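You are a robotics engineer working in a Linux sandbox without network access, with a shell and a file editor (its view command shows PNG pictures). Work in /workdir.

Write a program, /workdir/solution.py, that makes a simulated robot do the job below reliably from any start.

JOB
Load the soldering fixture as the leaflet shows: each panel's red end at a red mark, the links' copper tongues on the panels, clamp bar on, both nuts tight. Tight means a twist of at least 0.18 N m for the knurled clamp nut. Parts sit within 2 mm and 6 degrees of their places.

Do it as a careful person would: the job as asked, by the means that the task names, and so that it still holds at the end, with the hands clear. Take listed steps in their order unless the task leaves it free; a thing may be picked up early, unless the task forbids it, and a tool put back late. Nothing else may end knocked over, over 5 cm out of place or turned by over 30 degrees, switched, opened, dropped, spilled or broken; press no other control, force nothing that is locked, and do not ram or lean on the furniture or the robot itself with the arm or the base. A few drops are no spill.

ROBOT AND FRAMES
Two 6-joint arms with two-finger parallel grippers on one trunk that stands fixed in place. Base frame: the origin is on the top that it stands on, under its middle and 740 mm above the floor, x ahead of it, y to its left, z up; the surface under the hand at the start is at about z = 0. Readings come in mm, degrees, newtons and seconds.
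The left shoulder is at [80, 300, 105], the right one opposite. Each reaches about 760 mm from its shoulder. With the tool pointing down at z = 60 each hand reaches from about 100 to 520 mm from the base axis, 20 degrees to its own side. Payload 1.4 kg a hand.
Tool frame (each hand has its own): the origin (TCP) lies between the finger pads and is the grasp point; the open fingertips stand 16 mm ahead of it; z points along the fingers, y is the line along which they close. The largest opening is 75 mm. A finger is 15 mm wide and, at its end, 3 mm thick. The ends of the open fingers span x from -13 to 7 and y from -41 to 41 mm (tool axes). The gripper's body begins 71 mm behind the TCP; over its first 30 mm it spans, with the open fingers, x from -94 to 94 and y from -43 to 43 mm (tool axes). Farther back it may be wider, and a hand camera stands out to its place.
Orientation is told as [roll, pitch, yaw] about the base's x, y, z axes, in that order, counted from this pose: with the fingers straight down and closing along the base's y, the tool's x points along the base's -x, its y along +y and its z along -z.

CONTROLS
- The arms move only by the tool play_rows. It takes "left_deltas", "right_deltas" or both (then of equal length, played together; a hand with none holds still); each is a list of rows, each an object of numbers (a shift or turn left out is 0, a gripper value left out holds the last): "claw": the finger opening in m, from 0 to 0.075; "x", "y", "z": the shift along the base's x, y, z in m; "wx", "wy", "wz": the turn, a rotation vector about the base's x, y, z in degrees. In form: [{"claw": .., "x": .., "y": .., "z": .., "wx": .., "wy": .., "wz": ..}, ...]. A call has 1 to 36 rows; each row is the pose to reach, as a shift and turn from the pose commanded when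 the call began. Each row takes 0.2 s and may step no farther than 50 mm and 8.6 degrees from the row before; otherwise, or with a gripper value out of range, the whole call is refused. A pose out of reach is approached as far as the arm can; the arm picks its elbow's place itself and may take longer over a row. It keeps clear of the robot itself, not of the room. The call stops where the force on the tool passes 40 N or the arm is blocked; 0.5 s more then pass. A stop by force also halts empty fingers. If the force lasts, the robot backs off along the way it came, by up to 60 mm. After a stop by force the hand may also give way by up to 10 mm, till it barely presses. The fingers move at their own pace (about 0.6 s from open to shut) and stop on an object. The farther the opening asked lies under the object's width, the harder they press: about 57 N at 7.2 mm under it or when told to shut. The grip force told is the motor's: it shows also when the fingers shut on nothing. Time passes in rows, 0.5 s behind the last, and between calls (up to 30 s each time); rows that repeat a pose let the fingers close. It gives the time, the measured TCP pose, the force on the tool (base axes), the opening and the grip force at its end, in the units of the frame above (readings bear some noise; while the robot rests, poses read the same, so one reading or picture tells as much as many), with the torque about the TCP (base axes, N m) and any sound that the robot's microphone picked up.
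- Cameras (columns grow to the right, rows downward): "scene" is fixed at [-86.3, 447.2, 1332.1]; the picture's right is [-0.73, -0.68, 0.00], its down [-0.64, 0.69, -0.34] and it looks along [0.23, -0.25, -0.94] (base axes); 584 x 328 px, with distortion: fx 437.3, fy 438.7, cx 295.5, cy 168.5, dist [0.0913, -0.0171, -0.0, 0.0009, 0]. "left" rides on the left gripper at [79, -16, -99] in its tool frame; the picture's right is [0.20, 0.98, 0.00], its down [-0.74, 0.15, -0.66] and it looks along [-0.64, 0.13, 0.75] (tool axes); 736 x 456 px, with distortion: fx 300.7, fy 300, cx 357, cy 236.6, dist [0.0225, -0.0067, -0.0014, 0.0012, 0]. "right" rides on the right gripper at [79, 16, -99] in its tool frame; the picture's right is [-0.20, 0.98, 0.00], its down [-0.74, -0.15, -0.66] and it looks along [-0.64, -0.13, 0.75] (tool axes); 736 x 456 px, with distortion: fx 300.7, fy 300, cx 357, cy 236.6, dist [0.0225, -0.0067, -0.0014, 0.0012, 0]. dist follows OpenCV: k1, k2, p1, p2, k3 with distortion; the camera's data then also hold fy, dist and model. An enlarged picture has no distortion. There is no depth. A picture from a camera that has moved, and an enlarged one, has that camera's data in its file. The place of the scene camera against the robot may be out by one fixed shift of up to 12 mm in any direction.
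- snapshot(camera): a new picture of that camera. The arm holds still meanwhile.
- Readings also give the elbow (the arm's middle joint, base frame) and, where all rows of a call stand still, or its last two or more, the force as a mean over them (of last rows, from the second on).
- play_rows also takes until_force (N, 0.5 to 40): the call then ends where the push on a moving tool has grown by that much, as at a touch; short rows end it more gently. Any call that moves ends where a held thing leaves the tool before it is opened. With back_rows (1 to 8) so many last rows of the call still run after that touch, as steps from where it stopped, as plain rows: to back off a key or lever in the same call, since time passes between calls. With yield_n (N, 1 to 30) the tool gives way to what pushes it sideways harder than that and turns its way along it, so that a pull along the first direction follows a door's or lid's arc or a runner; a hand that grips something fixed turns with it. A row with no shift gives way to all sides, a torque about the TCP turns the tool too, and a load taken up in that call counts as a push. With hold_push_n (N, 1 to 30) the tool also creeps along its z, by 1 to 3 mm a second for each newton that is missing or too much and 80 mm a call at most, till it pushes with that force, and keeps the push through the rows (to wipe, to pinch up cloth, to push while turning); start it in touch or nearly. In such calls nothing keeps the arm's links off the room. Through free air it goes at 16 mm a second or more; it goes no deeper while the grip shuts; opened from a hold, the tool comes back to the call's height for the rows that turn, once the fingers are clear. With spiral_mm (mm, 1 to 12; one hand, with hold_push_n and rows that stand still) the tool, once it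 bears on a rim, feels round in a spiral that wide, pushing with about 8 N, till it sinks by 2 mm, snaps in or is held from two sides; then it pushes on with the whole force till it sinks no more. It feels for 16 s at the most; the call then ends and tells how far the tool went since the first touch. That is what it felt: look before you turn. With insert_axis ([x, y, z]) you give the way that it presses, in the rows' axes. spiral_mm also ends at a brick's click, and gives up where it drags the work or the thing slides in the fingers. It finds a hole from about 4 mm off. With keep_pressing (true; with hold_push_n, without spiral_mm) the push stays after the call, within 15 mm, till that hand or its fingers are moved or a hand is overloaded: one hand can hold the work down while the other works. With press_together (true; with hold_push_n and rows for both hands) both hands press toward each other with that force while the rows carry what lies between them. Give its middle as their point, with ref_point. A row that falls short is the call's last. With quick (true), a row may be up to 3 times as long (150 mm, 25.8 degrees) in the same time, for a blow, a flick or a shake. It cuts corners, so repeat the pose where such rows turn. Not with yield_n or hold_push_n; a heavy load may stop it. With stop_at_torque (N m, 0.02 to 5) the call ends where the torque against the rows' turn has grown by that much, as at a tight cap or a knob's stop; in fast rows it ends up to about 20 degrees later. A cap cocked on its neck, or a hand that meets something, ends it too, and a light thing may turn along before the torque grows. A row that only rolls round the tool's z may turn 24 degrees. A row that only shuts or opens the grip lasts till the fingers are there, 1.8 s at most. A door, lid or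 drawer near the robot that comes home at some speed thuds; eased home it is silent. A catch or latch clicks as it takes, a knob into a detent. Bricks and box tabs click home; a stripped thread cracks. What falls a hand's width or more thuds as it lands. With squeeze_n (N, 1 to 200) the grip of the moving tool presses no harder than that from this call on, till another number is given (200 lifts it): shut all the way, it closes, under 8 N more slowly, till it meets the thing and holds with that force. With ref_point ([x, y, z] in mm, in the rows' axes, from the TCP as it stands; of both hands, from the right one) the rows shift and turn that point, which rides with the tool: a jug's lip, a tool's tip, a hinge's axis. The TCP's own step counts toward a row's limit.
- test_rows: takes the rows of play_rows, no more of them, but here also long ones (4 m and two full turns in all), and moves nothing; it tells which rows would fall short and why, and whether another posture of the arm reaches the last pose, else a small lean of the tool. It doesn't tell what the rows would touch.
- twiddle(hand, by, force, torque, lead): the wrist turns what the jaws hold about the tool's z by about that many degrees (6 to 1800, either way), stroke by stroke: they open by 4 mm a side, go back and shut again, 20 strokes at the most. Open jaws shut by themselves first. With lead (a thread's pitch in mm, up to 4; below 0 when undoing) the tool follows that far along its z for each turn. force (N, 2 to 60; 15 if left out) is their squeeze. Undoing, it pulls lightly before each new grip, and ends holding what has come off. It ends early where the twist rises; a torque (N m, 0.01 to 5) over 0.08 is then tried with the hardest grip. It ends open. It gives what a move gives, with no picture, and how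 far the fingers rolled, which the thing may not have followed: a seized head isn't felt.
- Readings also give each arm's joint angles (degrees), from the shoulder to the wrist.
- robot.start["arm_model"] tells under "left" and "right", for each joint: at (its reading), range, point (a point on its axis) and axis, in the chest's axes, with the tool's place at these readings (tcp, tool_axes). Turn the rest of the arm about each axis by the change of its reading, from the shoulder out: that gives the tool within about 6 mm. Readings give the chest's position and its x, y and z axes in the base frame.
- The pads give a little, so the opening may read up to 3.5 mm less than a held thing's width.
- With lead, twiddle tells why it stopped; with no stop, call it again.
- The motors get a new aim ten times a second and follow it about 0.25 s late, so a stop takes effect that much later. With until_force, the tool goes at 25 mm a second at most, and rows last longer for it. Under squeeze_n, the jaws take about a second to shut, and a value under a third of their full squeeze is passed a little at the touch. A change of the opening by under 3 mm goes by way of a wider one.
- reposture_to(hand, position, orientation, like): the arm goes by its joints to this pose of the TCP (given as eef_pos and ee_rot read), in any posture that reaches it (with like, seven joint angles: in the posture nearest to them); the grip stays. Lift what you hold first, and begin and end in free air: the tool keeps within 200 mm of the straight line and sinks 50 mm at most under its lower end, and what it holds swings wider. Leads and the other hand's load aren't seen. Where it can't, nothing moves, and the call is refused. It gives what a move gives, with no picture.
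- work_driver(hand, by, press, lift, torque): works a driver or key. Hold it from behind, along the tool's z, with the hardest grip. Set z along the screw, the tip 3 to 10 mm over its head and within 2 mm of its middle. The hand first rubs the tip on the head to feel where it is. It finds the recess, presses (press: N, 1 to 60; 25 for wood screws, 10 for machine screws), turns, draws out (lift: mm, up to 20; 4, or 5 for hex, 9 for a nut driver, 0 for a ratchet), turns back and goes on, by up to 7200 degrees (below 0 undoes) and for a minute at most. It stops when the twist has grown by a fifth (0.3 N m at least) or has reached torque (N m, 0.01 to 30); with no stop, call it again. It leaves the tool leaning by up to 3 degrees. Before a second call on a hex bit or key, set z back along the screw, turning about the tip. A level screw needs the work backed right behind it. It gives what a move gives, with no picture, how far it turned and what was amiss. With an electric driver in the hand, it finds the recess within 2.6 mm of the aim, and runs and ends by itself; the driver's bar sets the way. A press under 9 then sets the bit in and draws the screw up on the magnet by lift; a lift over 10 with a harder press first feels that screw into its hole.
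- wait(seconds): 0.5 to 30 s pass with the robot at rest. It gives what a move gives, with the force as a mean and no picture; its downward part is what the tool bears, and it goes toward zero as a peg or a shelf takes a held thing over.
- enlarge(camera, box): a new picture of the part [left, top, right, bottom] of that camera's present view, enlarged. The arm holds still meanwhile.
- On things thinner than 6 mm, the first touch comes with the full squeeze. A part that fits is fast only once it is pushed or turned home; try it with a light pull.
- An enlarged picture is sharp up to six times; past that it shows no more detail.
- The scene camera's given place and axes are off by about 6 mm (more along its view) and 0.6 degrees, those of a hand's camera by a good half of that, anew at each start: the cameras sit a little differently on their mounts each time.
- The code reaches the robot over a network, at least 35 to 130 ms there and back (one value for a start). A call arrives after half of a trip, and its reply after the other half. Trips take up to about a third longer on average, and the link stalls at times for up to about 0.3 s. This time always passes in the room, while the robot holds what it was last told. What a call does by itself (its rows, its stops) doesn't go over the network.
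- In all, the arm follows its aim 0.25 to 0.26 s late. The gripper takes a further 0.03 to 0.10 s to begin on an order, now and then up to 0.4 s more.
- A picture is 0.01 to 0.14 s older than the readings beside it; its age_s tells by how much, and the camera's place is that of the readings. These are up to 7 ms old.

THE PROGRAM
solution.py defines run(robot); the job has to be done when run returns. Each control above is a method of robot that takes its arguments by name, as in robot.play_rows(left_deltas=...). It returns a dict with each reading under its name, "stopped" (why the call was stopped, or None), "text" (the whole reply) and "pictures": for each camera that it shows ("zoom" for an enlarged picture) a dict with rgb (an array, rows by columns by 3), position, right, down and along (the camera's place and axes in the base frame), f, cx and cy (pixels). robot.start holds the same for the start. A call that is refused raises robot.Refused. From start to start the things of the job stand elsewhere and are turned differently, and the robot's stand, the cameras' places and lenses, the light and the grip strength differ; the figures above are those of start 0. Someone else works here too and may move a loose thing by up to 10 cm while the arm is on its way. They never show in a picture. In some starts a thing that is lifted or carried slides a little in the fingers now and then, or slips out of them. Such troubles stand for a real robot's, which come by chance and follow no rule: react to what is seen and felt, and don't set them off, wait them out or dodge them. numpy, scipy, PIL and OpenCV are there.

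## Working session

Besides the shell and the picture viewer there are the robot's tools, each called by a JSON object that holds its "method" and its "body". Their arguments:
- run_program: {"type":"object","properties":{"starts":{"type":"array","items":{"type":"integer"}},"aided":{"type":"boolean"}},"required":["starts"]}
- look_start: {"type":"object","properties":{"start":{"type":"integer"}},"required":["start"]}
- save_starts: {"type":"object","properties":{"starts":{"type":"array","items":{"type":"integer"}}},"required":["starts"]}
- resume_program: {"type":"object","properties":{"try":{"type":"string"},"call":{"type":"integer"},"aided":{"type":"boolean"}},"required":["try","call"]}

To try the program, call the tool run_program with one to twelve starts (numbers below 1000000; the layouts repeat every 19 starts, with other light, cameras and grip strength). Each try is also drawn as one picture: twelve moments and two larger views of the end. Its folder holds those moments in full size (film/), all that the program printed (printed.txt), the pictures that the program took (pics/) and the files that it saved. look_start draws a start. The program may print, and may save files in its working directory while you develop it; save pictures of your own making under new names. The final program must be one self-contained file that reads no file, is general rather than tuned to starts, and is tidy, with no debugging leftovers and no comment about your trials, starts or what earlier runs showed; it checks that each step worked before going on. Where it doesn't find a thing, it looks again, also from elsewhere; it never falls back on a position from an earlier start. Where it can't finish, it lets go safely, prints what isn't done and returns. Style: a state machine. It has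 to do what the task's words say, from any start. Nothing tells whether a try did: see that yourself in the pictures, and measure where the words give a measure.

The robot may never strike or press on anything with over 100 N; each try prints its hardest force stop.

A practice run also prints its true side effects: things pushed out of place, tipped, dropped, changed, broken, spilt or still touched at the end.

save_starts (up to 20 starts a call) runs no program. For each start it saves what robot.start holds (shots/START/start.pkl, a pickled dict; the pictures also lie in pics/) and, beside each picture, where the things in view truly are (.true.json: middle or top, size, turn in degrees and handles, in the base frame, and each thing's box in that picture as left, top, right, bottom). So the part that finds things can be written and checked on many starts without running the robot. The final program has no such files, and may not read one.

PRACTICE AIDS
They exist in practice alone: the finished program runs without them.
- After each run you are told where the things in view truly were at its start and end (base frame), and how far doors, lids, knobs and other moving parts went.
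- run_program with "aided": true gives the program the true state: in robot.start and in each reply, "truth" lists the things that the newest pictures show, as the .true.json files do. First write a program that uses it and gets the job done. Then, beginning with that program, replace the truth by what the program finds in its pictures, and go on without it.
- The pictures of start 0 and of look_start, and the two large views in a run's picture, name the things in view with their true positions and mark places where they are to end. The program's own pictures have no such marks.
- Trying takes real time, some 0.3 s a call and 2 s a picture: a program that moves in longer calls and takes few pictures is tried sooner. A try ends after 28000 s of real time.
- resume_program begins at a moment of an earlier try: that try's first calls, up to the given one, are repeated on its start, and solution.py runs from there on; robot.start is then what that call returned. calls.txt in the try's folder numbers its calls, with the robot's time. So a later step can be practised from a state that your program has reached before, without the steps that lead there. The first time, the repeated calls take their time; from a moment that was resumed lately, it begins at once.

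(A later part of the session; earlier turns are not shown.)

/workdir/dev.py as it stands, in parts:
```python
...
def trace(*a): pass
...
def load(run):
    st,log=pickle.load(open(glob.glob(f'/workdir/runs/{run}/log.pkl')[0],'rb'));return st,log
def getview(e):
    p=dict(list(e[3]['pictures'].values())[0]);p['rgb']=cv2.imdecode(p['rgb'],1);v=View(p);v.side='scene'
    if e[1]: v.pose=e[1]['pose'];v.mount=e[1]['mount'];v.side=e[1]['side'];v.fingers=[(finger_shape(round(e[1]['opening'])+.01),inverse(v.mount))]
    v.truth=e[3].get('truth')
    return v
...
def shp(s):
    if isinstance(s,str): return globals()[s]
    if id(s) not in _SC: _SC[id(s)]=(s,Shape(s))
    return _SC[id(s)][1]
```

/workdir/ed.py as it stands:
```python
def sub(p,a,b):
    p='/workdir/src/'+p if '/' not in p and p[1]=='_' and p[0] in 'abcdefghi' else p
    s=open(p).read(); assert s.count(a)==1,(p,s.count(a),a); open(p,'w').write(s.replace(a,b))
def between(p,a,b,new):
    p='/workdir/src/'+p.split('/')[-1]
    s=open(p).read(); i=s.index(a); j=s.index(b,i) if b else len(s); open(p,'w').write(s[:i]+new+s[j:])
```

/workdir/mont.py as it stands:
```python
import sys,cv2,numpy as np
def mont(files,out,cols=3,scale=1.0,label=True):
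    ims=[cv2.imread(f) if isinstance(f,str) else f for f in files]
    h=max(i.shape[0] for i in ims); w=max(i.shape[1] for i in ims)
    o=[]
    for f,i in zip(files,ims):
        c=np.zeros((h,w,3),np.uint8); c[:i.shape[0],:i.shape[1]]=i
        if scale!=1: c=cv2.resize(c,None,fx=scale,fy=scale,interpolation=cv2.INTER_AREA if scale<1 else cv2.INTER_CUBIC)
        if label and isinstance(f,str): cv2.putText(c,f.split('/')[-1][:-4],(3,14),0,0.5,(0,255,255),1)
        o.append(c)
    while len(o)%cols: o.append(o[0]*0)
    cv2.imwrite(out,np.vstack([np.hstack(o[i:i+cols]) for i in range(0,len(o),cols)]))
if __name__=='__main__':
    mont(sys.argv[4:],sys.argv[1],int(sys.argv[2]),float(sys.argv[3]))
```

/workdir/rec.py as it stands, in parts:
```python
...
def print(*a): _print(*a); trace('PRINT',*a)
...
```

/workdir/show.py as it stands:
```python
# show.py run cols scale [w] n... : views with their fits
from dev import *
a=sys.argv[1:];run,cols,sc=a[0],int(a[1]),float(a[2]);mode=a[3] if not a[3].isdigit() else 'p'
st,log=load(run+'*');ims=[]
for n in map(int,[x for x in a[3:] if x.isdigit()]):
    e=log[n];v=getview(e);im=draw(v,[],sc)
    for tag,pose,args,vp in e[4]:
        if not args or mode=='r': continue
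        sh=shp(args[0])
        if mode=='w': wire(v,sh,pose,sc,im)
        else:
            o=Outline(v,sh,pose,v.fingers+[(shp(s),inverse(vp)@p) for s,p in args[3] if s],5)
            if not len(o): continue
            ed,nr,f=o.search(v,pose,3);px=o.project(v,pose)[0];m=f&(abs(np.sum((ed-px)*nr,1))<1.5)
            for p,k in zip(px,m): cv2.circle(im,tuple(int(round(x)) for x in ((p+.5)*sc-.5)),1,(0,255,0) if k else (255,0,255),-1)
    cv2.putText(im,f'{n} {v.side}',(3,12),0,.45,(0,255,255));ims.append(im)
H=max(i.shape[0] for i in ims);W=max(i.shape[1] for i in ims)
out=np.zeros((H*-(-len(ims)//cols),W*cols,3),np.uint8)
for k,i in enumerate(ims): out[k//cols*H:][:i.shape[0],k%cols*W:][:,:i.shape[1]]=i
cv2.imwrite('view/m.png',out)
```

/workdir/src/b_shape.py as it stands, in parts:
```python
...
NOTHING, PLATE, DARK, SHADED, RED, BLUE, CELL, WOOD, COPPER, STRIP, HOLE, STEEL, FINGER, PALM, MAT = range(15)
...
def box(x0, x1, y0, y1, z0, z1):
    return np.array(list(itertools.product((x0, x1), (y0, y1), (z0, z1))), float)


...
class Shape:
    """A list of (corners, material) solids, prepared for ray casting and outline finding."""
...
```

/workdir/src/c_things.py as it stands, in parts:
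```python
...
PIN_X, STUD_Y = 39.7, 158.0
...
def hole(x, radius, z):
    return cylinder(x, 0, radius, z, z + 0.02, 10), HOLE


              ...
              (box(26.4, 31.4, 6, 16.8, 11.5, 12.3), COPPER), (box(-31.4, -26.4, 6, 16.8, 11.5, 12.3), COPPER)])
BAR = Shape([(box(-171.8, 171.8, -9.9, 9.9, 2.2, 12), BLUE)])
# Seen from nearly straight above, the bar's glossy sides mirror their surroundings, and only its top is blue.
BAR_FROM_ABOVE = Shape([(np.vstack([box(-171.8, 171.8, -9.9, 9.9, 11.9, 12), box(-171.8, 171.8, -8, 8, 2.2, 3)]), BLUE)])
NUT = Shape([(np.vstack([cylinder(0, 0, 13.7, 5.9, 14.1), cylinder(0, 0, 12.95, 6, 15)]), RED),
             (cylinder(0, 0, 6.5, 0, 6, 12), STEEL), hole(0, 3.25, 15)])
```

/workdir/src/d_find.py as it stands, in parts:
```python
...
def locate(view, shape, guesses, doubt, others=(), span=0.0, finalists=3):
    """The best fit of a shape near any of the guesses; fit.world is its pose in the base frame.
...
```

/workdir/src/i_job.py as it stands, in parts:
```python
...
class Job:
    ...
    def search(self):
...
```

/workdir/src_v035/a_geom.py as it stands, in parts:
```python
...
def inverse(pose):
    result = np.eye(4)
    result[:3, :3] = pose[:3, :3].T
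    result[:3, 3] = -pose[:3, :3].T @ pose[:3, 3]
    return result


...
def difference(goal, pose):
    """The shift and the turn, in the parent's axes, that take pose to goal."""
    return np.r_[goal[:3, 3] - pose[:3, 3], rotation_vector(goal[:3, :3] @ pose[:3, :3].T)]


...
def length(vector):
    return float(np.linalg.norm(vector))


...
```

View /workdir/view/m.png

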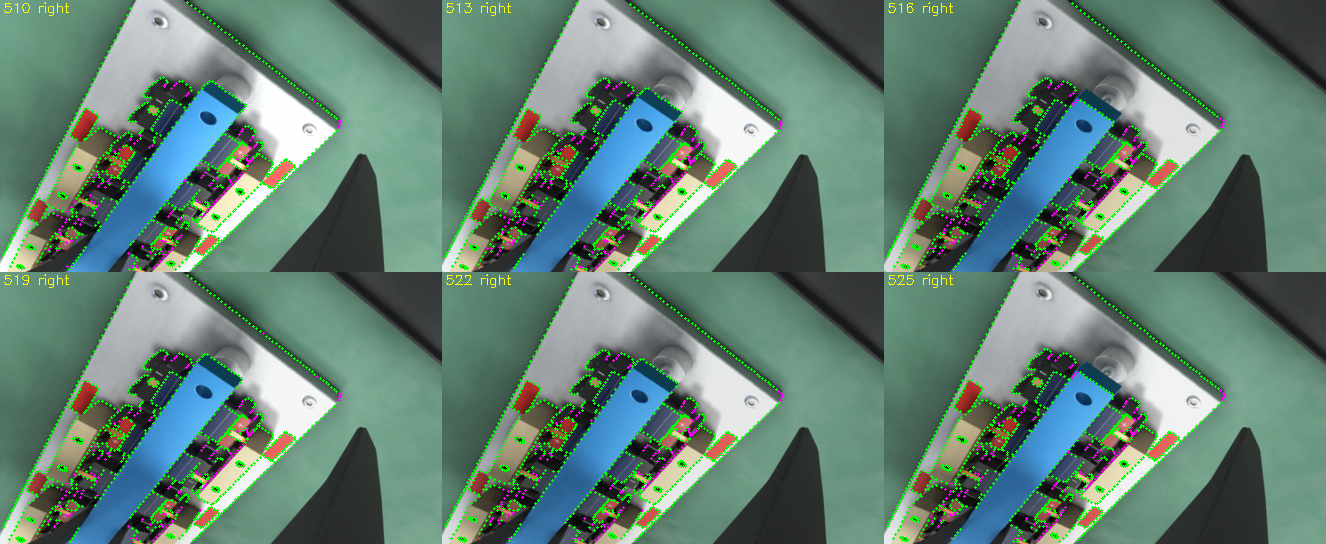

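```bash
cd /workdir && cat dev.py; cat > t_barend.py <<'E'
from dev import *
from multiprocessing import Pool
def work(d):
    st,log=load(d.split('/')[1]); out=[]
    for n,e in enumerate(log):
        for tag,pose,args,vp in e[4]:
            if tag!='bar end': continue
            v=getview(e); v.pose=vp
            others=[(shp(s),p) for s,p in args[3]]
            mid=args[1][len(args[1])//2]
            row=[]
            for r in (None,3.3,3.8):
                sh=BAR if r is None else Shape(BAR.solids+[hole(-158,r,12),hole(158,r,12)])
                f=locate(v,sh,args[1],args[2],others,*args[4],**args[5])
                if f is None: row.append('none'); continue
                h=np.abs(np.abs(f.outline.points[:,0])-158)<5; h&=np.abs(f.outline.points[:,1])<5
                row.append('%5.1f sh%.2f h%d/%d sp%.1f'%(difference(inverse(mid)@f.world,np.eye(4))[0],f.share,f.matched[h].sum(),h.sum(),f.spread[0]))
            out.append('%s %d %s'%(d[5:],n,' | '.join(row)))
    return out
if __name__=='__main__':
    for o in Pool(8).map(work,sorted(glob.glob('runs/059*')+glob.glob('runs/060*'))):
        print('\n'.join(o if '82' in o[0][:12] else o[:1]+o[-2:]))
E
nproc; time python3 t_barend.py
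```

```text
import glob,pickle,sys,time,json,os
import numpy as np
np.set_printoptions(precision=2,suppress=True,linewidth=200)
for _f in sorted(glob.glob('/workdir/src/*.py')):
    exec(compile(open(_f).read(),_f,'exec'),globals())
from mont import mont
def trace(*a): pass
def draw(view,items,scale=1,im=None):
    if im is None: im=cv2.resize(np.clip(view.rgb[...,::-1],0,255).astype(np.uint8),None,fx=scale,fy=scale,interpolation=cv2.INTER_CUBIC)
    for fit in items:
        if not hasattr(fit,'outline'): continue
        px,_=fit.outline.project(view,fit.pose)
        for p,m in zip(px,fit.matched):
            cv2.circle(im,tuple(int(round(v)) for v in ((p+.5)*scale-.5)),1,(0,255,0) if m else (255,0,255),-1)
    return im
def wire(view,shape,pose,scale=1,im=None,col=(0,255,255)):
    if im is None: im=draw(view,[],scale)
    C=apply(pose,shape.corners);px=(view.project(C)+.5)*scale-.5
    facing = shape.planes[:, :3] @ place_of(inverse(pose)) + shape.planes[:, 3] > 0
    for e in shape.edges:
        if (facing[e[2]] or facing[e[3]]) and min(C[e[0],2],C[e[1],2])>10:
            cv2.line(im,tuple(int(v*16) for v in px[e[0]]),tuple(int(v*16) for v in px[e[1]]),col,1,cv2.LINE_AA,4)
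    return im

def param_fit(build,par,views,poses,others=None,fixed=(),iters=(6,4,3,3),doubt=(20,20,20,8,8,8),extra=None,guess=None,pw=0.1):
    names=[k for k in par if k not in fixed];N=len(names);extra=extra or [()]*len(views)
    doubt=np.broadcast_to(np.array(doubt,float),(len(views),6));guess=guess or list(poses);par0=dict(par)
    for reach in iters:
        SH={}
        for ex in set(extra):
            sh=Shape(build(*ex,**par));D=[]
            for k in names:
                q=dict(par);q[k]+=0.01
                D.append((np.vstack([c for c,_ in build(*ex,**q)])-sh.corners)/0.01)
            SH[ex]=sh,np.array(D)
        obs=[]
        for i,v in enumerate(views):
            sh,D=SH[extra[i]]
            o=Outline(v,sh,poses[i],others[i] if others else (),4.0);e,n,f=o.search(v,poses[i],reach)
            a,b,s=o.source[f,0].astype(int),o.source[f,1].astype(int),o.source[f,2:3]
            obs.append([o.points[f],D[:,a]*(1-s)+D[:,b]*s,e[f],n[f]])
        for soft in np.geomspace(reach/2,max(reach/6,.6),5):
            H=np.zeros((N+6*len(views),)*2);g=np.zeros(len(H));R=[]
            H[range(N),range(N)]+=pw**2;g[:N]+=pw**2*np.array([par0[k]-par[k] for k in names])
            for i,(P,dP,e,n) in enumerate(obs):
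                seen=apply(poses[i],P);r=np.sum((e-views[i].project(seen))*n,1);R.append(r)
                pull=np.column_stack([n,-np.sum(n*seen[:,:2],1)/seen[:,2]])*views[i].f/seen[:,2:]@poses[i][:3,:3]
                J=np.hstack([np.einsum('knc,nc->nk',dP,pull),pull,np.radians(np.cross(P,pull))]);w=1/(1+(r/soft)**2)**2
                idx=np.r_[:N,N+6*i:N+6*i+6]
                H[np.ix_(idx,idx)]+=J.T*w@J;g[idx]+=J.T*w@r
                H[idx[N:],idx[N:]]+=1/doubt[i]**2;g[idx[N:]]+=difference(inverse(poses[i])@guess[i],np.eye(4))/doubt[i]**2
            x=np.linalg.solve(H,g)
            for j,k in enumerate(names): par[k]+=x[j]
            for i in range(len(views)):
                poses[i]=poses[i]@moved(np.eye(4),x[N+6*i:][:6]);obs[i][0]=obs[i][0]+np.tensordot(x[:N],obs[i][1],1)
    R=np.concatenate(R)
    print('med',np.median(abs(R)),len(R),{k:round(float(v),2) for k,v in par.items()})
    return par,poses
from lib0 import rpy2R
def rpose(o,h):
    T=np.eye(4);T[:3,:3]=rpy2R(o[h+'_ee_rot']);T[:3,3]=o[h+'_eef_pos'];return T
def load(run):
    st,log=pickle.load(open(glob.glob(f'/workdir/runs/{run}/log.pkl')[0],'rb'));return st,log
def getview(e):
    p=dict(list(e[3]['pictures'].values())[0]);p['rgb']=cv2.imdecode(p['rgb'],1);v=View(p);v.side='scene'
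    if e[1]: v.pose=e[1]['pose'];v.mount=e[1]['mount'];v.side=e[1]['side'];v.fingers=[(finger_shape(round(e[1]['opening'])+.01),inverse(v.mount))]
    v.truth=e[3].get('truth')
    return v
def views(run): 
    out=[]
    for i,e in enumerate(load(run)[1]):
        if e[3]['pictures']: v=getview(e);v.n=i;out.append(v)
    return out
_SC={}
def shp(s):
    if isinstance(s,str): return globals()[s]
    if id(s) not in _SC: _SC[id(s)]=(s,Shape(s))
    return _SC[id(s)][1]
2
059_start65 405   1.1 sh0.94 h0/0 sp1.0 |   1.1 sh0.91 h4/10 sp1.0 |   0.9 sh0.94 h6/10 sp1.0
059_start65 423   0.4 sh0.91 h0/0 sp1.0 |   0.3 sh0.96 h0/0 sp0.9 |   0.3 sh0.96 h2/2 sp0.9
059_start65 426   0.2 sh0.88 h0/0 sp1.0 |   0.1 sh0.93 h1/2 sp1.0 |   0.1 sh0.93 h2/3 sp1.0
059_start66 626  -1.0 sh0.75 h0/0 sp0.7 |  -1.0 sh0.70 h4/10 sp0.7 |  -1.1 sh0.73 h6/10 sp0.7
059_start66 632   0.3 sh0.80 h0/0 sp0.7 |   0.4 sh0.74 h3/10 sp0.7 |   0.3 sh0.82 h9/10 sp0.7
059_start66 635   0.5 sh0.84 h0/0 sp0.6 |   0.5 sh0.81 h0/2 sp0.6 |   0.5 sh0.82 h4/6 sp0.6
059_start67 461   3.0 sh0.91 h0/0 sp1.0 |  -5.6 sh0.69 h2/10 sp1.2 |   2.3 sh0.75 h7/10 sp1.1
059_start67 473   0.8 sh0.94 h0/0 sp1.0 |   0.1 sh0.93 h5/10 sp1.0 |  -0.0 sh1.00 h10/10 sp1.0
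059_start67 476   0.6 sh0.95 h0/0 sp1.0 |  -0.1 sh0.96 h0/0 sp1.0 |  -0.1 sh0.94 h1/3 sp1.0
059_start68 500  -4.6 sh0.92 h0/0 sp1.1 |  -5.0 sh0.92 h5/10 sp1.1 |  -5.3 sh1.00 h10/10 sp1.1
059_start68 530   0.4 sh0.87 h0/0 sp0.9 |   0.0 sh0.91 h0/2 sp0.9 |   0.0 sh0.93 h3/4 sp0.9
059_start68 533   0.5 sh0.89 h0/0 sp0.9 |   0.1 sh0.92 h0/2 sp0.9 |   0.2 sh0.91 h1/4 sp1.0
059_start69 317   5.2 sh0.77 h0/0 sp0.7 |   5.3 sh0.74 h5/10 sp0.6 |   5.2 sh0.75 h6/10 sp0.6
059_start69 335   0.1 sh0.78 h0/0 sp0.7 |   0.1 sh0.78 h0/0 sp0.7 |   0.1 sh0.75 h1/4 sp0.7
059_start69 338   0.4 sh0.82 h0/0 sp0.7 |   0.4 sh0.82 h0/0 sp0.7 |   0.4 sh0.79 h2/5 sp0.7
059_start70 433   3.3 sh1.00 h0/0 sp0.3 |   3.3 sh0.92 h4/10 sp0.4 |   3.3 sh0.95 h7/11 sp0.3
059_start70 457  -0.0 sh0.83 h0/0 sp0.4 |  -0.0 sh0.79 h4/10 sp0.4 |  -0.0 sh0.84 h8/10 sp0.4
059_start70 460   0.3 sh0.94 h0/0 sp0.4 |   0.3 sh0.94 h0/0 sp0.4 |   0.3 sh0.94 h2/2 sp0.4
059_start71 405   4.3 sh0.93 h0/0 sp0.9 |   4.0 sh0.93 h5/10 sp0.9 |   4.0 sh0.97 h8/10 sp0.9
059_start71 435   0.2 sh0.93 h0/0 sp1.0 |  -0.1 sh0.92 h4/10 sp0.9 |  -0.2 sh1.00 h10/10 sp1.0
059_start71 438  -0.1 sh0.91 h0/0 sp0.9 |  -0.2 sh0.92 h0/4 sp0.9 |  -0.1 sh0.93 h3/6 sp0.9
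059_start72 335   4.0 sh1.00 h0/0 sp0.1 |   4.0 sh0.93 h4/10 sp0.1 |   4.0 sh0.95 h6/11 sp0.1
059_start72 350   0.0 sh0.96 h0/0 sp0.1 |   0.0 sh0.96 h0/0 sp0.1 |   0.0 sh0.96 h0/0 sp0.1
059_start72 353  -0.1 sh0.97 h0/0 sp0.1 |  -0.1 sh0.97 h0/0 sp0.1 |  -0.1 sh0.97 h0/0 sp0.1
059_start73 608  -4.9 sh0.91 h0/0 sp1.0 |   2.5 sh0.93 h5/10 sp1.0 |   2.3 sh0.94 h6/10 sp1.0
059_start73 623   0.8 sh0.91 h0/0 sp0.9 |  -0.0 sh0.94 h0/2 sp1.0 |  -0.0 sh0.97 h3/3 sp1.0
059_start73 626   0.2 sh0.89 h0/0 sp0.9 |  -0.5 sh0.93 h0/2 sp1.0 |  -0.5 sh0.94 h3/4 sp1.0
059_start74 300  -0.5 sh0.89 h0/0 sp0.9 |  -1.1 sh0.89 h3/10 sp1.0 |  -1.2 sh0.95 h7/10 sp0.9
059_start74 318   0.3 sh0.92 h0/0 sp0.9 |  -0.4 sh0.91 h4/10 sp1.0 |  -0.6 sh0.99 h9/10 sp0.9
059_start74 321   0.2 sh0.89 h0/0 sp0.9 |  -0.5 sh0.98 h0/0 sp1.0 |  -0.5 sh0.99 h2/2 sp0.9
059_start75 272  -3.5 sh0.87 h0/0 sp0.5 |  -3.5 sh0.81 h5/10 sp0.5 |  -3.5 sh0.86 h8/10 sp0.5
059_start75 284  -0.0 sh0.95 h0/0 sp0.5 |  -0.0 sh0.95 h0/0 sp0.5 |  -0.0 sh0.95 h2/2 sp0.5
059_start75 287   0.4 sh0.87 h0/0 sp0.5 |   0.4 sh0.87 h0/0 sp0.5 |   0.4 sh0.87 h2/2 sp0.5
059_start76 414  -3.0 sh0.78 h0/0 sp0.5 |  -3.0 sh0.67 h0/10 sp0.5 |  -3.1 sh0.81 h10/10 sp0.5
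059_start76 429  -0.3 sh0.89 h0/0 sp0.5 |  -0.3 sh0.89 h0/0 sp0.5 |  -0.3 sh0.90 h2/2 sp0.5
059_start76 432  -0.4 sh0.88 h0/0 sp0.5 |  -0.4 sh0.88 h0/0 sp0.5 |  -0.4 sh0.89 h1/1 sp0.5
060_start100 729  -0.8 sh0.71 h0/0 sp0.7 |  -0.8 sh0.67 h4/10 sp0.7 |  -0.9 sh0.69 h6/10 sp0.6
060_start100 741   0.1 sh0.78 h0/0 sp0.6 |   0.1 sh0.73 h4/10 sp0.6 |   0.0 sh0.79 h8/10 sp0.6
060_start100 744   0.7 sh0.82 h0/0 sp0.7 |   0.8 sh0.77 h0/4 sp0.7 |   0.8 sh0.81 h4/6 sp0.7
060_start77 421  -5.8 sh0.90 h0/0 sp1.1 |   1.1 sh0.90 h4/10 sp1.0 |   0.9 sh0.98 h9/10 sp1.0
060_start77 484   0.2 sh0.89 h0/0 sp1.0 |  -0.4 sh0.98 h0/0 sp1.0 |  -0.4 sh0.96 h2/2 sp1.0
060_start77 487   0.0 sh0.87 h0/0 sp0.9 |  -0.6 sh0.94 h0/1 sp1.0 |  -0.6 sh0.95 h2/2 sp1.0
060_start78 451  -1.1 sh0.90 h0/0 sp1.1 |  -1.4 sh0.92 h5/10 sp1.1 |  -1.6 sh1.00 h10/10 sp1.1
060_start78 460   0.3 sh0.87 h0/0 sp1.0 |  -0.3 sh0.93 h1/2 sp1.0 |  -0.3 sh0.93 h2/3 sp1.0
060_start78 463  -0.0 sh0.86 h0/0 sp1.0 |  -0.7 sh0.92 h1/2 sp1.0 |  -0.7 sh0.94 h2/3 sp1.0
060_start79 451  -0.5 sh1.00 h0/0 sp0.6 |  -0.5 sh0.97 h8/10 sp0.6 |  -0.5 sh1.00 h10/10 sp0.6
060_start79 460   0.2 sh0.83 h0/0 sp0.7 |   0.2 sh0.83 h1/1 sp0.7 |   0.2 sh0.82 h2/3 sp0.7
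060_start79 463   0.3 sh0.84 h0/0 sp0.7 |   0.2 sh0.82 h1/2 sp0.7 |   0.3 sh0.81 h2/4 sp0.7
060_start80 334   6.0 sh0.86 h0/0 sp0.4 |   6.0 sh0.79 h4/10 sp0.4 |   6.0 sh0.82 h6/10 sp0.4
060_start80 346   0.1 sh0.87 h0/0 sp0.4 |   0.1 sh0.87 h0/0 sp0.4 |   0.1 sh0.88 h2/2 sp0.4
060_start80 349   0.1 sh0.85 h0/0 sp0.4 |   0.1 sh0.82 h0/3 sp0.4 |   0.1 sh0.85 h3/4 sp0.4
060_start81 1074   1.3 sh0.72 h0/0 sp0.7 |   1.3 sh0.68 h4/10 sp0.7 |   1.2 sh0.72 h7/10 sp0.7
060_start81 1083   0.1 sh0.80 h0/0 sp0.7 |   0.2 sh0.76 h5/10 sp0.7 |   0.1 sh0.77 h7/10 sp0.6
060_start81 1086   0.8 sh0.81 h0/0 sp0.7 |   0.8 sh0.75 h0/5 sp0.7 |   0.8 sh0.80 h4/6 sp0.7
060_start82 507   2.7 sh0.92 h0/0 sp1.2 |  -6.0 sh0.89 h3/10 sp1.2 |  -5.8 sh0.97 h8/10 sp1.1
060_start82 510  -8.1 sh0.93 h0/0 sp1.1 |  -8.3 sh0.87 h1/10 sp1.0 |  -8.3 sh1.00 h10/10 sp1.0
060_start82 513   0.5 sh0.89 h0/0 sp1.1 |   0.6 sh0.88 h2/10 sp1.2 |   0.7 sh0.99 h9/10 sp1.2
060_start82 516   8.7 sh0.90 h0/0 sp1.2 |   0.4 sh0.88 h2/10 sp1.2 |   0.4 sh1.00 h10/10 sp1.2
060_start82 519  -8.8 sh0.89 h0/0 sp1.1 |  -8.3 sh0.88 h2/10 sp1.1 |  -8.3 sh0.99 h9/10 sp1.1
060_start82 522  -0.0 sh0.89 h0/0 sp1.1 |   0.4 sh0.88 h2/10 sp1.2 |   0.5 sh1.00 h10/10 sp1.2
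060_start82 525   8.8 sh0.90 h0/0 sp1.2 |   0.1 sh0.88 h2/10 sp1.2 |   0.2 sh1.00 h10/10 sp1.2
060_start82 528  -8.8 sh0.91 h0/0 sp1.1 |  -8.3 sh0.88 h2/10 sp1.1 |  -8.3 sh0.99 h9/10 sp1.1
060_start82 531   8.5 sh0.92 h0/0 sp1.2 |   0.0 sh0.88 h2/10 sp1.2 |   0.0 sh1.00 h10/10 sp1.2
060_start82 534  -9.0 sh0.89 h0/0 sp1.1 |  -8.5 sh0.88 h2/10 sp1.1 |  -8.5 sh0.99 h9/10 sp1.1
060_start82 537   0.6 sh0.89 h0/0 sp1.1 |   1.0 sh0.88 h2/10 sp1.2 |   1.0 sh0.98 h9/10 sp1.1
060_start82 540  -0.1 sh0.89 h0/0 sp1.1 |   0.2 sh0.88 h2/10 sp1.2 |   0.2 sh0.99 h9/10 sp1.2
060_start82 543  -0.3 sh0.91 h0/0 sp1.1 |  -0.1 sh0.88 h2/10 sp1.2 |  -0.1 sh1.00 h10/10 sp1.2
060_start82 546   0.0 sh0.92 h0/0 sp1.1 |   0.5 sh1.00 h0/0 sp1.1 |   0.6 sh1.00 h2/2 sp1.1
060_start82 549   8.1 sh0.92 h0/0 sp1.1 |   0.6 sh1.00 h0/0 sp1.1 |   0.6 sh1.00 h2/2 sp1.1
060_start82 552  -7.8 sh0.93 h0/0 sp1.0 |  -7.2 sh0.89 h2/10 sp1.1 |  -7.2 sh1.00 h10/10 sp1.1
060_start82 555   0.0 sh0.90 h0/0 sp1.1 |  -0.1 sh0.90 h3/10 sp1.1 |  -0.1 sh1.00 h10/10 sp1.1
060_start82 558   9.1 sh0.92 h0/0 sp1.2 |   0.4 sh0.87 h2/10 sp1.2 |   0.4 sh0.98 h9/10 sp1.2
060_start82 561  -9.1 sh0.91 h0/0 sp1.1 |  -8.5 sh0.88 h2/10 sp1.1 |  -8.5 sh0.99 h9/10 sp1.1
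060_start82 564   8.9 sh0.91 h0/0 sp1.2 |   0.7 sh0.88 h2/10 sp1.2 |   0.7 sh0.99 h9/10 sp1.2
060_start82 567  -8.8 sh0.89 h0/0 sp1.1 |  -8.3 sh0.88 h2/10 sp1.1 |  -8.3 sh0.99 h9/10 sp1.1
060_start82 570   8.5 sh0.91 h0/0 sp1.2 |   0.4 sh0.88 h2/10 sp1.1 |   0.4 sh0.98 h9/10 sp1.1
060_start82 573  -8.5 sh0.91 h0/0 sp1.1 |  -8.0 sh0.88 h2/10 sp1.1 |  -8.0 sh0.99 h9/10 sp1.1
060_start82 600   6.0 sh1.00 h0/0 sp10.0 |  -2.0 sh1.00 h0/0 sp0.3 |  -2.0 sh1.00 h0/0 sp0.3
060_start82 602   9.0 sh1.00 h0/0 sp10.0 |  -2.0 sh1.00 h0/0 sp0.3 |  -2.0 sh1.00 h0/0 sp0.3
060_start82 647  -0.7 sh1.00 h0/0 sp0.8 |  -0.6 sh0.98 h9/10 sp0.8 |  -0.8 sh1.00 h10/10 sp0.8
060_start82 650   0.5 sh1.00 h0/0 sp0.7 |   0.5 sh0.98 h9/10 sp0.7 |   0.5 sh1.00 h10/10 sp0.7
060_start82 653  -0.2 sh1.00 h0/0 sp0.8 |  -0.2 sh0.98 h9/10 sp0.8 |  -0.1 sh1.00 h10/10 sp0.8
060_start82 656   0.0 sh0.86 h0/0 sp0.8 |  -0.0 sh0.88 h9/10 sp0.8 |  -0.1 sh0.90 h10/10 sp0.8
060_start82 659   0.2 sh0.88 h0/0 sp0.8 |   0.2 sh0.88 h0/0 sp0.8 |   0.2 sh0.89 h1/1 sp0.8
060_start83 348  -0.1 sh0.73 h0/0 sp0.7 |  -0.0 sh0.71 h4/10 sp0.7 |  -0.1 sh0.70 h5/10 sp0.7
060_start83 357   0.3 sh0.78 h0/0 sp0.6 |   0.3 sh0.73 h4/10 sp0.6 |   0.2 sh0.78 h8/10 sp0.6
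060_start83 360   0.4 sh0.83 h0/0 sp0.6 |   0.4 sh0.77 h0/5 sp0.6 |   0.4 sh0.80 h3/6 sp0.6
real	2m2.633s
user	3m58.675s
sys	0m1.650s
```

```bash
cd /workdir && python3 - <<'E'
from ed import *
sub('src/c_things.py','''BAR = Shape([(box(-171.8, 171.8, -9.9, 9.9, 2.2, 12), BLUE)])
''','''BAR_HOLES = [hole(-STUD_Y, 3.9, 12), hole(STUD_Y, 3.9, 12)]
BAR = Shape([(box(-171.8, 171.8, -9.9, 9.9, 2.2, 12), BLUE), *BAR_HOLES])
''')
sub('src/c_things.py','''BAR_FROM_ABOVE = Shape([(np.vstack([box(-171.8, 171.8, -9.9, 9.9, 11.9, 12), box(-171.8, 171.8, -8, 8, 2.2, 3)]), BLUE)])
''','''BAR_FROM_ABOVE = Shape([(np.vstack([box(-171.8, 171.8, -9.9, 9.9, 11.9, 12),
                                    box(-171.8, 171.8, -8, 8, 2.2, 3)]), BLUE), *BAR_HOLES])
''')
E
cat > t_barend.py <<'E'
from dev import *
from multiprocessing import Pool
import re
def work(d):
    st,log=load(d.split('/')[1]); out=[]; T=open(d+'/trace.txt').read()
    for n,e in enumerate(log):
        for tag,pose,args,vp in e[4]:
            if not args or not isinstance(args[0],str) or args[0]!='BAR' or tag=='held': continue
            v=getview(e); v.pose=vp
            others=[(shp(s),p) for s,p in args[3]]
            f=locate(v,BAR,args[1],args[2],others,*args[4],**args[5])
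            old=float(re.search(re.escape(tag.strip())+r' v%d .*? sh([\d.]+)'%n,T)[1])
            out.append((d[5:],n,tag,old,f.share,difference(inverse(pose)@f.pose,np.eye(4)),f.spread[0]))
    return out
if __name__=='__main__':
    O=sum(Pool(2).map(work,sorted(glob.glob('runs/059*')+glob.glob('runs/060*'))),[])
    for tag in set(o[2] for o in O):
        A=[o for o in O if o[2]==tag]; print(tag,len(A),'old',np.percentile([o[3] for o in A],[0,10,50]),'new',np.percentile([o[4] for o in A],[0,10,50]))
        for o in A:
            if (length(o[5][:3])>2.5 or o[6]>1.4 and tag=='bar end') and ('82' not in o[0] or o[1]>580): print('   ',o[0],o[1],o[3],round(o[4],2),o[5].round(1),o[6].round(1))
E
time python3 t_barend.py
```

```text
  seen clamp bar 196 old [0.73 0.94 1.  ] new [0.6  0.92 1.  ]
    059_start66 12 0.74 0.86 [ 6.1  1.1 -0.6  0.   0.1  0.5] 2.7
    059_start68 15 0.73 0.6 [-2.   1.5  1.  -0.1 -0.1  0.4] 0.2
    059_start68 41 0.93 0.98 [-5.4 -0.1 -0.1  0.  -0.1  0. ] 1.7
    059_start69 19 0.96 1.0 [-4.  -0.  -0.2 -0.  -0.1  0. ] 1.5
    059_start69 21 1.0 0.96 [-77.6   0.1   0.1   0.    0.2  -0.2] 10.0
    059_start72 17 0.95 0.91 [-2.7 -0.1 -0.1  0.  -0.1  0. ] 1.2
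    059_start72 19 0.97 0.91 [-2.7  0.  -0.2 -0.  -0.1  0. ] 1.4
    059_start74 11 0.84 0.76 [ 5.1 -0.  -0.   0.  -0.1  0.1] 2.9
    059_start76 17 0.92 0.92 [-3.2 -0.3 -0.3  0.   0.  -0.1] 1.4
    059_start76 21 1.0 1.0 [-6.1 -0.  -0.   0.   0.  -0. ] 1.4
    060_start100 17 0.95 0.92 [-2.9 -0.1 -0.1 -0.  -0.1  0. ] 1.4
    060_start100 587 0.97 0.94 [ 7.2  0.2  0.5  0.  -0.4  0.8] 5.1
    060_start78 29 1.0 1.0 [ 2.5  0.6  0.8  0.1  0.4 -0.3] 0.8
    060_start80 25 1.0 1.0 [-6.7 -0.2 -0.2 -0.  -0.1  0.2] 2.8
    060_start81 10 0.96 0.91 [-7.5  0.1  0.2 -0.   0.3 -0.1] 4.3
    060_start81 17 0.95 0.93 [-2.8 -0.  -0.1 -0.  -0.1  0.1] 1.2
    060_start81 65 1.0 1.0 [ 7.4 -0.  -0.3  0.   0.2 -0. ] 3.2
    060_start83 12 0.82 0.87 [ 3.7 -0.1 -0.2 -0.   0.1 -0.1] 1.7
pregrasp 22 old [1. 1. 1.] new [1. 1. 1.]
bar end 180 old [0.65 0.78 0.9 ] new [0.7  0.78 0.89]
    059_start68 515 0.86 0.84 [ 6.3  0.  -0.   0.   0.  -0. ] 0.9
    059_start73 608 0.91 0.88 [ 7.3 -0.  -0.1 -0.   0.1  0. ] 1.1
    060_start77 421 0.9 0.9 [ 7.8 -0.  -0.1  0.   0.1  0. ] 1.0
    060_start77 430 0.91 0.9 [ 7.2 -0.  -0.1  0.   0.  -0. ] 1.0
    060_start77 445 0.88 0.85 [ 6.7 -0.   0.   0.   0.  -0. ] 0.9
    060_start77 457 0.93 0.94 [ 7.2 -0.  -0.1  0.   0.  -0. ] 1.0
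    060_start82 600 1.0 1.0 [-8.  0. -0.  0. -0. -0.] 0.3
    060_start82 602 1.0 1.0 [-11.   0.  -0.   0.  -0.  -0.] 0.3
verify 20 old [1. 1. 1.] new [1. 1. 1.]
real	0m45.589s
user	1m28.639s
sys	0m0.821s
```

```bash
cd /workdir && python3 show.py 060_start82 2 0.7 p 621 634; for s in 81 100; do echo == $s; grep -c rocked runs/060_start$s/trace.txt; grep "rocked\|PRINT\|follows\|reach\|LOOSEN" runs/060_start$s/trace.txt | cut -c1-110 | awk 'NR<12 || NR%4==0 || !/rocked/' ; done
```

```text
== 81
40
215 follows 5 55 3138
248 follows 283 72 3162
263 follows 0 1 3118
292 follows 0 0 3141
320 STATE LOOSEN
338 rocked [ 7.5 10.4 10.8 8.7 9.7 12.7] [ 3.9 3.9 16.7] [ 0.5 -1.3 1. ]
348 reach ["right hand out of reach, approached as far as the arm can: row 1 (row 1: the arm would meet the ro
353 rocked [ 4.9 10.2 9.9 11. ] [ 0.9 8.2 12.5] [ 2.6 -5. 1.7]
360 reach ["right hand out of reach, approached as far as the arm can: row 1 (row 1: the arm would meet the ro
367 rocked [3.4 3.4 7.2 7.1 8.6 8.5] [ 1.3 4.5 14.1] [ 2.4 -8.3 1.7]
375 reach ["right hand out of reach, approached as far as the arm can: row 1 (row 1: the arm would meet the ro
376 reach ["right hand out of reach, approached as far as the arm can: row 1 (row 1: the arm would meet the ro
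377 reach ["right hand out of reach, approached as far as the arm can: row 1 (row 1: the arm would meet the ro
392 reach ["right hand out of reach, approached as far as the arm can: row 1 (row 1: the arm would meet the ro
393 reach ["right hand out of reach, approached as far as the arm can: row 1 (row 1: the arm would meet the ro
394 reach ["right hand out of reach, approached as far as the arm can: row 1 (row 1: the arm would meet the ro
409 reach ["right hand out of reach, approached as far as the arm can: row 1 (row 1: the arm would meet the ro
410 reach ["right hand out of reach, approached as far as the arm can: row 1 (row 1: the arm would meet the ro
411 reach ["right hand out of reach, approached as far as the arm can: row 1 (row 1: the arm would meet the ro
426 reach ["right hand out of reach, approached as far as the arm can: row 1 (row 1: the arm would meet the ro
427 reach ["right hand out of reach, approached as far as the arm can: row 1 (row 1: the arm would meet the ro
428 reach ["right hand out of reach, approached as far as the arm can: row 1 (row 1: the arm would meet the ro
443 reach ["right hand out of reach, approached as far as the arm can: row 1 (row 1: the arm would meet the ro
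444 reach ["right hand out of reach, approached as far as the arm can: row 1 (row 1: the arm would meet the ro
445 reach ["right hand out of reach, approached as far as the arm can: row 1 (row 1: the arm would meet the ro
460 reach ["right hand out of reach, approached as far as the arm can: row 1 (row 1: the arm would meet the ro
461 reach ["right hand out of reach, approached as far as the arm can: row 1 (row 1: the arm would meet the ro
462 reach ["right hand out of reach, approached as far as the arm can: row 1 (row 1: the arm would meet the ro
477 reach ["right hand out of reach, approached as far as the arm can: row 1 (row 1: the arm would meet the ro
478 reach ["right hand out of reach, approached as far as the arm can: row 1 (row 1: the arm would meet the ro
479 reach ["right hand out of reach, approached as far as the arm can: row 1 (row 1: the arm would meet the ro
494 reach ["right hand out of reach, approached as far as the arm can: row 1 (row 1: the arm would meet the ro
495 reach ["right hand out of reach, approached as far as the arm can: row 1 (row 1: the arm would meet the ro
496 reach ["right hand out of reach, approached as far as the arm can: row 1 (row 1: the arm would meet the ro
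511 reach ["right hand out of reach, approached as far as the arm can: row 1 (row 1: the arm would meet the ro
512 reach ["right hand out of reach, approached as far as the arm can: row 1 (row 1: the arm would meet the ro
513 reach ["right hand out of reach, approached as far as the arm can: row 1 (row 1: the arm would meet the ro
528 reach ["right hand out of reach, approached as far as the arm can: row 1 (row 1: the arm would meet the ro
529 reach ["right hand out of reach, approached as far as the arm can: row 1 (row 1: the arm would meet the ro
530 reach ["right hand out of reach, approached as far as the arm can: row 1 (row 1: the arm would meet the ro
545 reach ["right hand out of reach, approached as far as the arm can: row 1 (row 1: the arm would meet the ro
546 reach ["right hand out of reach, approached as far as the arm can: row 1 (row 1: the arm would meet the ro
547 reach ["right hand out of reach, approached as far as the arm can: row 1 (row 1: the arm would meet the ro
562 reach ["right hand out of reach, approached as far as the arm can: row 1 (row 1: the arm would meet the ro
563 reach ["right hand out of reach, approached as far as the arm can: row 1 (row 1: the arm would meet the ro
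564 reach ["right hand out of reach, approached as far as the arm can: row 1 (row 1: the arm would meet the ro
579 reach ["right hand out of reach, approached as far as the arm can: row 1 (row 1: the arm would meet the ro
580 reach ["right hand out of reach, approached as far as the arm can: row 1 (row 1: the arm would meet the ro
581 reach ["right hand out of reach, approached as far as the arm can: row 1 (row 1: the arm would meet the ro
596 reach ["right hand out of reach, approached as far as the arm can: row 1 (row 1: the arm would meet the ro
597 reach ["right hand out of reach, approached as far as the arm can: row 1 (row 1: the arm would meet the ro
598 reach ["right hand out of reach, approached as far as the arm can: row 1 (row 1: the arm would meet the ro
613 reach ["right hand out of reach, approached as far as the arm can: row 1 (row 1: the arm would meet the ro
614 reach ["right hand out of reach, approached as far as the arm can: row 1 (row 1: the arm would meet the ro
615 reach ["right hand out of reach, approached as far as the arm can: row 1 (row 1: the arm would meet the ro
630 reach ["right hand out of reach, approached as far as the arm can: row 1 (row 1: the arm would meet the ro
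631 reach ["right hand out of reach, approached as far as the arm can: row 1 (row 1: the arm would meet the ro
632 reach ["right hand out of reach, approached as far as the arm can: row 1 (row 1: the arm would meet the ro
646 reach ["right hand out of reach, approached as far as the arm can: row 2 (row 2: the arm would meet the ro
647 reach ["right hand out of reach, approached as far as the arm can: row 1 (row 1: the arm would meet the ro
648 reach ["right hand out of reach, approached as far as the arm can: row 1 (row 1: the arm would meet the ro
649 reach ["right hand out of reach, approached as far as the arm can: row 1 (row 1: the arm would meet the ro
664 reach ["right hand out of reach, approached as far as the arm can: row 1 (row 1: the arm would meet the ro
665 reach ["right hand out of reach, approached as far as the arm can: row 1 (row 1: the arm would meet the ro
666 reach ["right hand out of reach, approached as far as the arm can: row 1 (row 1: the arm would meet the ro
681 reach ["right hand out of reach, approached as far as the arm can: row 1 (row 1: the arm would meet the ro
682 reach ["right hand out of reach, approached as far as the arm can: row 1 (row 1: the arm would meet the ro
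683 reach ["right hand out of reach, approached as far as the arm can: row 1 (row 1: the arm would meet the ro
698 reach ["right hand out of reach, approached as far as the arm can: row 1 (row 1: the arm would meet the ro
699 reach ["right hand out of reach, approached as far as the arm can: row 1 (row 1: the arm would meet the ro
700 reach ["right hand out of reach, approached as far as the arm can: row 1 (row 1: the arm would meet the ro
715 reach ["right hand out of reach, approached as far as the arm can: row 1 (row 1: the arm would meet the ro
716 reach ["right hand out of reach, approached as far as the arm can: row 1 (row 1: the arm would meet the ro
717 reach ["right hand out of reach, approached as far as the arm can: row 1 (row 1: the arm would meet the ro
732 reach ["right hand out of reach, approached as far as the arm can: row 1 (row 1: the arm would meet the ro
733 reach ["right hand out of reach, approached as far as the arm can: row 1 (row 1: the arm would meet the ro
734 reach ["right hand out of reach, approached as far as the arm can: row 1 (row 1: the arm would meet the ro
749 reach ["right hand out of reach, approached as far as the arm can: row 1 (row 1: the arm would meet the ro
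750 reach ["right hand out of reach, approached as far as the arm can: row 1 (row 1: the arm would meet the ro
751 reach ["right hand out of reach, approached as far as the arm can: row 1 (row 1: the arm would meet the ro
766 reach ["right hand out of reach, approached as far as the arm can: row 1 (row 1: the arm would meet the ro
767 reach ["right hand out of reach, approached as far as the arm can: row 1 (row 1: the arm would meet the ro
768 reach ["right hand out of reach, approached as far as the arm can: row 1 (row 1: the arm would meet the ro
783 reach ["right hand out of reach, approached as far as the arm can: row 1 (row 1: the arm would meet the ro
784 reach ["right hand out of reach, approached as far as the arm can: row 1 (row 1: the arm would meet the ro
785 reach ["right hand out of reach, approached as far as the arm can: row 1 (row 1: the arm would meet the ro
800 reach ["right hand out of reach, approached as far as the arm can: row 1 (row 1: the arm would meet the ro
801 reach ["right hand out of reach, approached as far as the arm can: row 1 (row 1: the arm would meet the ro
802 reach ["right hand out of reach, approached as far as the arm can: row 1 (row 1: the arm would meet the ro
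817 reach ["right hand out of reach, approached as far as the arm can: row 1 (row 1: the arm would meet the ro
831 reach ["right hand out of reach, approached as far as the arm can: row 1 (row 1: the arm would meet the ro
832 reach ["right hand out of reach, approached as far as the arm can: row 1 (row 1: the arm would meet the ro
833 reach ["right hand out of reach, approached as far as the arm can: row 1 (row 1: the arm would meet the ro
848 reach ["right hand out of reach, approached as far as the arm can: row 1 (row 1: the arm would meet the ro
849 reach ["right hand out of reach, approached as far as the arm can: row 1 (row 1: the arm would meet the ro
850 reach ["right hand out of reach, approached as far as the arm can: row 1 (row 1: the arm would meet the ro
865 reach ["right hand out of reach, approached as far as the arm can: row 1 (row 1: the arm would meet the ro
866 reach ["right hand out of reach, approached as far as the arm can: row 1 (row 1: the arm would meet the ro
867 reach ["right hand out of reach, approached as far as the arm can: row 1 (row 1: the arm would meet the ro
881 reach ["right hand out of reach, approached as far as the arm can: row 1 (row 1: the arm would meet the ro
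882 reach ["right hand out of reach, approached as far as the arm can: row 1 (row 1: the arm would meet the ro
883 reach ["right hand out of reach, approached as far as the arm can: row 1 (row 1: the arm would meet the ro
898 reach ["right hand out of reach, approached as far as the arm can: row 1 (row 1: the arm would meet the ro
899 reach ["right hand out of reach, approached as far as the arm can: row 1 (row 1: the arm would meet the ro
900 reach ["right hand out of reach, approached as far as the arm can: row 1 (row 1: the arm would meet the ro
915 reach ["right hand out of reach, approached as far as the arm can: row 1 (row 1: the arm would meet the ro
916 reach ["right hand out of reach, approached as far as the arm can: row 1 (row 1: the arm would meet the ro
917 reach ["right hand out of reach, approached as far as the arm can: row 1 (row 1: the arm would meet the ro
932 reach ["right hand out of reach, approached as far as the arm can: row 1 (row 1: the arm would meet the ro
933 reach ["right hand out of reach, approached as far as the arm can: row 1 (row 1: the arm would meet the ro
934 reach ["right hand out of reach, approached as far as the arm can: row 1 (row 1: the arm would meet the ro
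948 reach ["right hand out of reach, approached as far as the arm can: row 2 (row 2: the arm would meet the ro
949 reach ["right hand out of reach, approached as far as the arm can: row 1 (row 1: the arm would meet the ro
950 reach ["right hand out of reach, approached as far as the arm can: row 1 (row 1: the arm would meet the ro
951 reach ["right hand out of reach, approached as far as the arm can: row 1 (row 1: the arm would meet the ro
964 PRINT Setback with the link between panels 4 and 5: the part does not lie under the hand as it seemed to.
995 STATE LOOSEN
1045 follows 10 220 3490
1325 PRINT The fixture is loaded and both nuts are tight.
1325 PRINT real s 2477 cpu 103 calls 1325
== 100
14
221 follows 2 26 3145
255 follows 188 11 3167
270 follows 0 0 3076
300 follows 0 0 3124
351 STATE LOOSEN
370 rocked [7.4 7.9 8.6 9.8 9.8 9.8] [ 7.4 3.8 17. ] [ 0.9 -1.7 0.6]
378 reach ["right hand out of reach, approached as far as the arm can: row 1 (row 1: the arm would meet the ro
379 reach ["right hand out of reach, approached as far as the arm can: row 1 (row 1: the arm would meet the ro
380 reach ["right hand out of reach, approached as far as the arm can: row 1 (row 1: the arm would meet the ro
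383 rocked [ 8.8 11.6] [-2.1 6.6 10.4] [ 6.4 -5.8 0.9]
389 reach ["right hand out of reach, approached as far as the arm can: row 1 (row 1: the arm would meet the ro
390 reach ["right hand out of reach, approached as far as the arm can: row 1 (row 1: the arm would meet the ro
391 reach ["right hand out of reach, approached as far as the arm can: row 1 (row 1: the arm would meet the ro
406 reach ["right hand out of reach, approached as far as the arm can: row 1 (row 1: the arm would meet the ro
407 reach ["right hand out of reach, approached as far as the arm can: row 1 (row 1: the arm would meet the ro
408 reach ["right hand out of reach, approached as far as the arm can: row 1 (row 1: the arm would meet the ro
423 reach ["right hand out of reach, approached as far as the arm can: row 1 (row 1: the arm would meet the ro
424 reach ["right hand out of reach, approached as far as the arm can: row 1 (row 1: the arm would meet the ro
425 reach ["right hand out of reach, approached as far as the arm can: row 1 (row 1: the arm would meet the ro
440 reach ["right hand out of reach, approached as far as the arm can: row 1 (row 1: the arm would meet the ro
441 reach ["right hand out of reach, approached as far as the arm can: row 1 (row 1: the arm would meet the ro
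442 reach ["right hand out of reach, approached as far as the arm can: row 1 (row 1: the arm would meet the ro
443 PRINT Setback with the link between panels 4 and 5: the right hand cannot get there.
483 STATE LOOSEN
500 rocked [ 0.6 5.2 7.4 11. ] [ 2.5 4.3 18.7] [ 0.1 -1.5 1.3]
506 reach ["right hand out of reach, approached as far as the arm can: row 2 (row 2: the arm would meet the ro
521 reach ["right hand out of reach, approached as far as the arm can: row 1 (row 1: the arm would meet the ro
526 rocked [ 1.3 5.5 8.6 11.4] [-2.2 8.3 11.2] [ 4.9 -4.8 1. ]
533 reach ["right hand out of reach, approached as far as the arm can: row 1 (row 1: the arm would meet the ro
547 reach ["right hand out of reach, approached as far as the arm can: row 1 (row 1: the arm would meet the ro
548 reach ["right hand out of reach, approached as far as the arm can: row 1 (row 1: the arm would meet the ro
549 reach ["right hand out of reach, approached as far as the arm can: row 1 (row 1: the arm would meet the ro
564 reach ["right hand out of reach, approached as far as the arm can: row 1 (row 1: the arm would meet the ro
564 PRINT Setback with the link between panels 4 and 5: the right hand cannot get there.
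598 STATE LOOSEN
649 rocked [2.1 2.7 3.2 2.7 2.6 2.6] [ 5.4 -0.8 17.1] [ 0.7 -0.2 1. ]
680 follows 5 151 2934
972 PRINT The fixture is loaded and both nuts are tight.
972 PRINT real s 1825 cpu 121 calls 972
```

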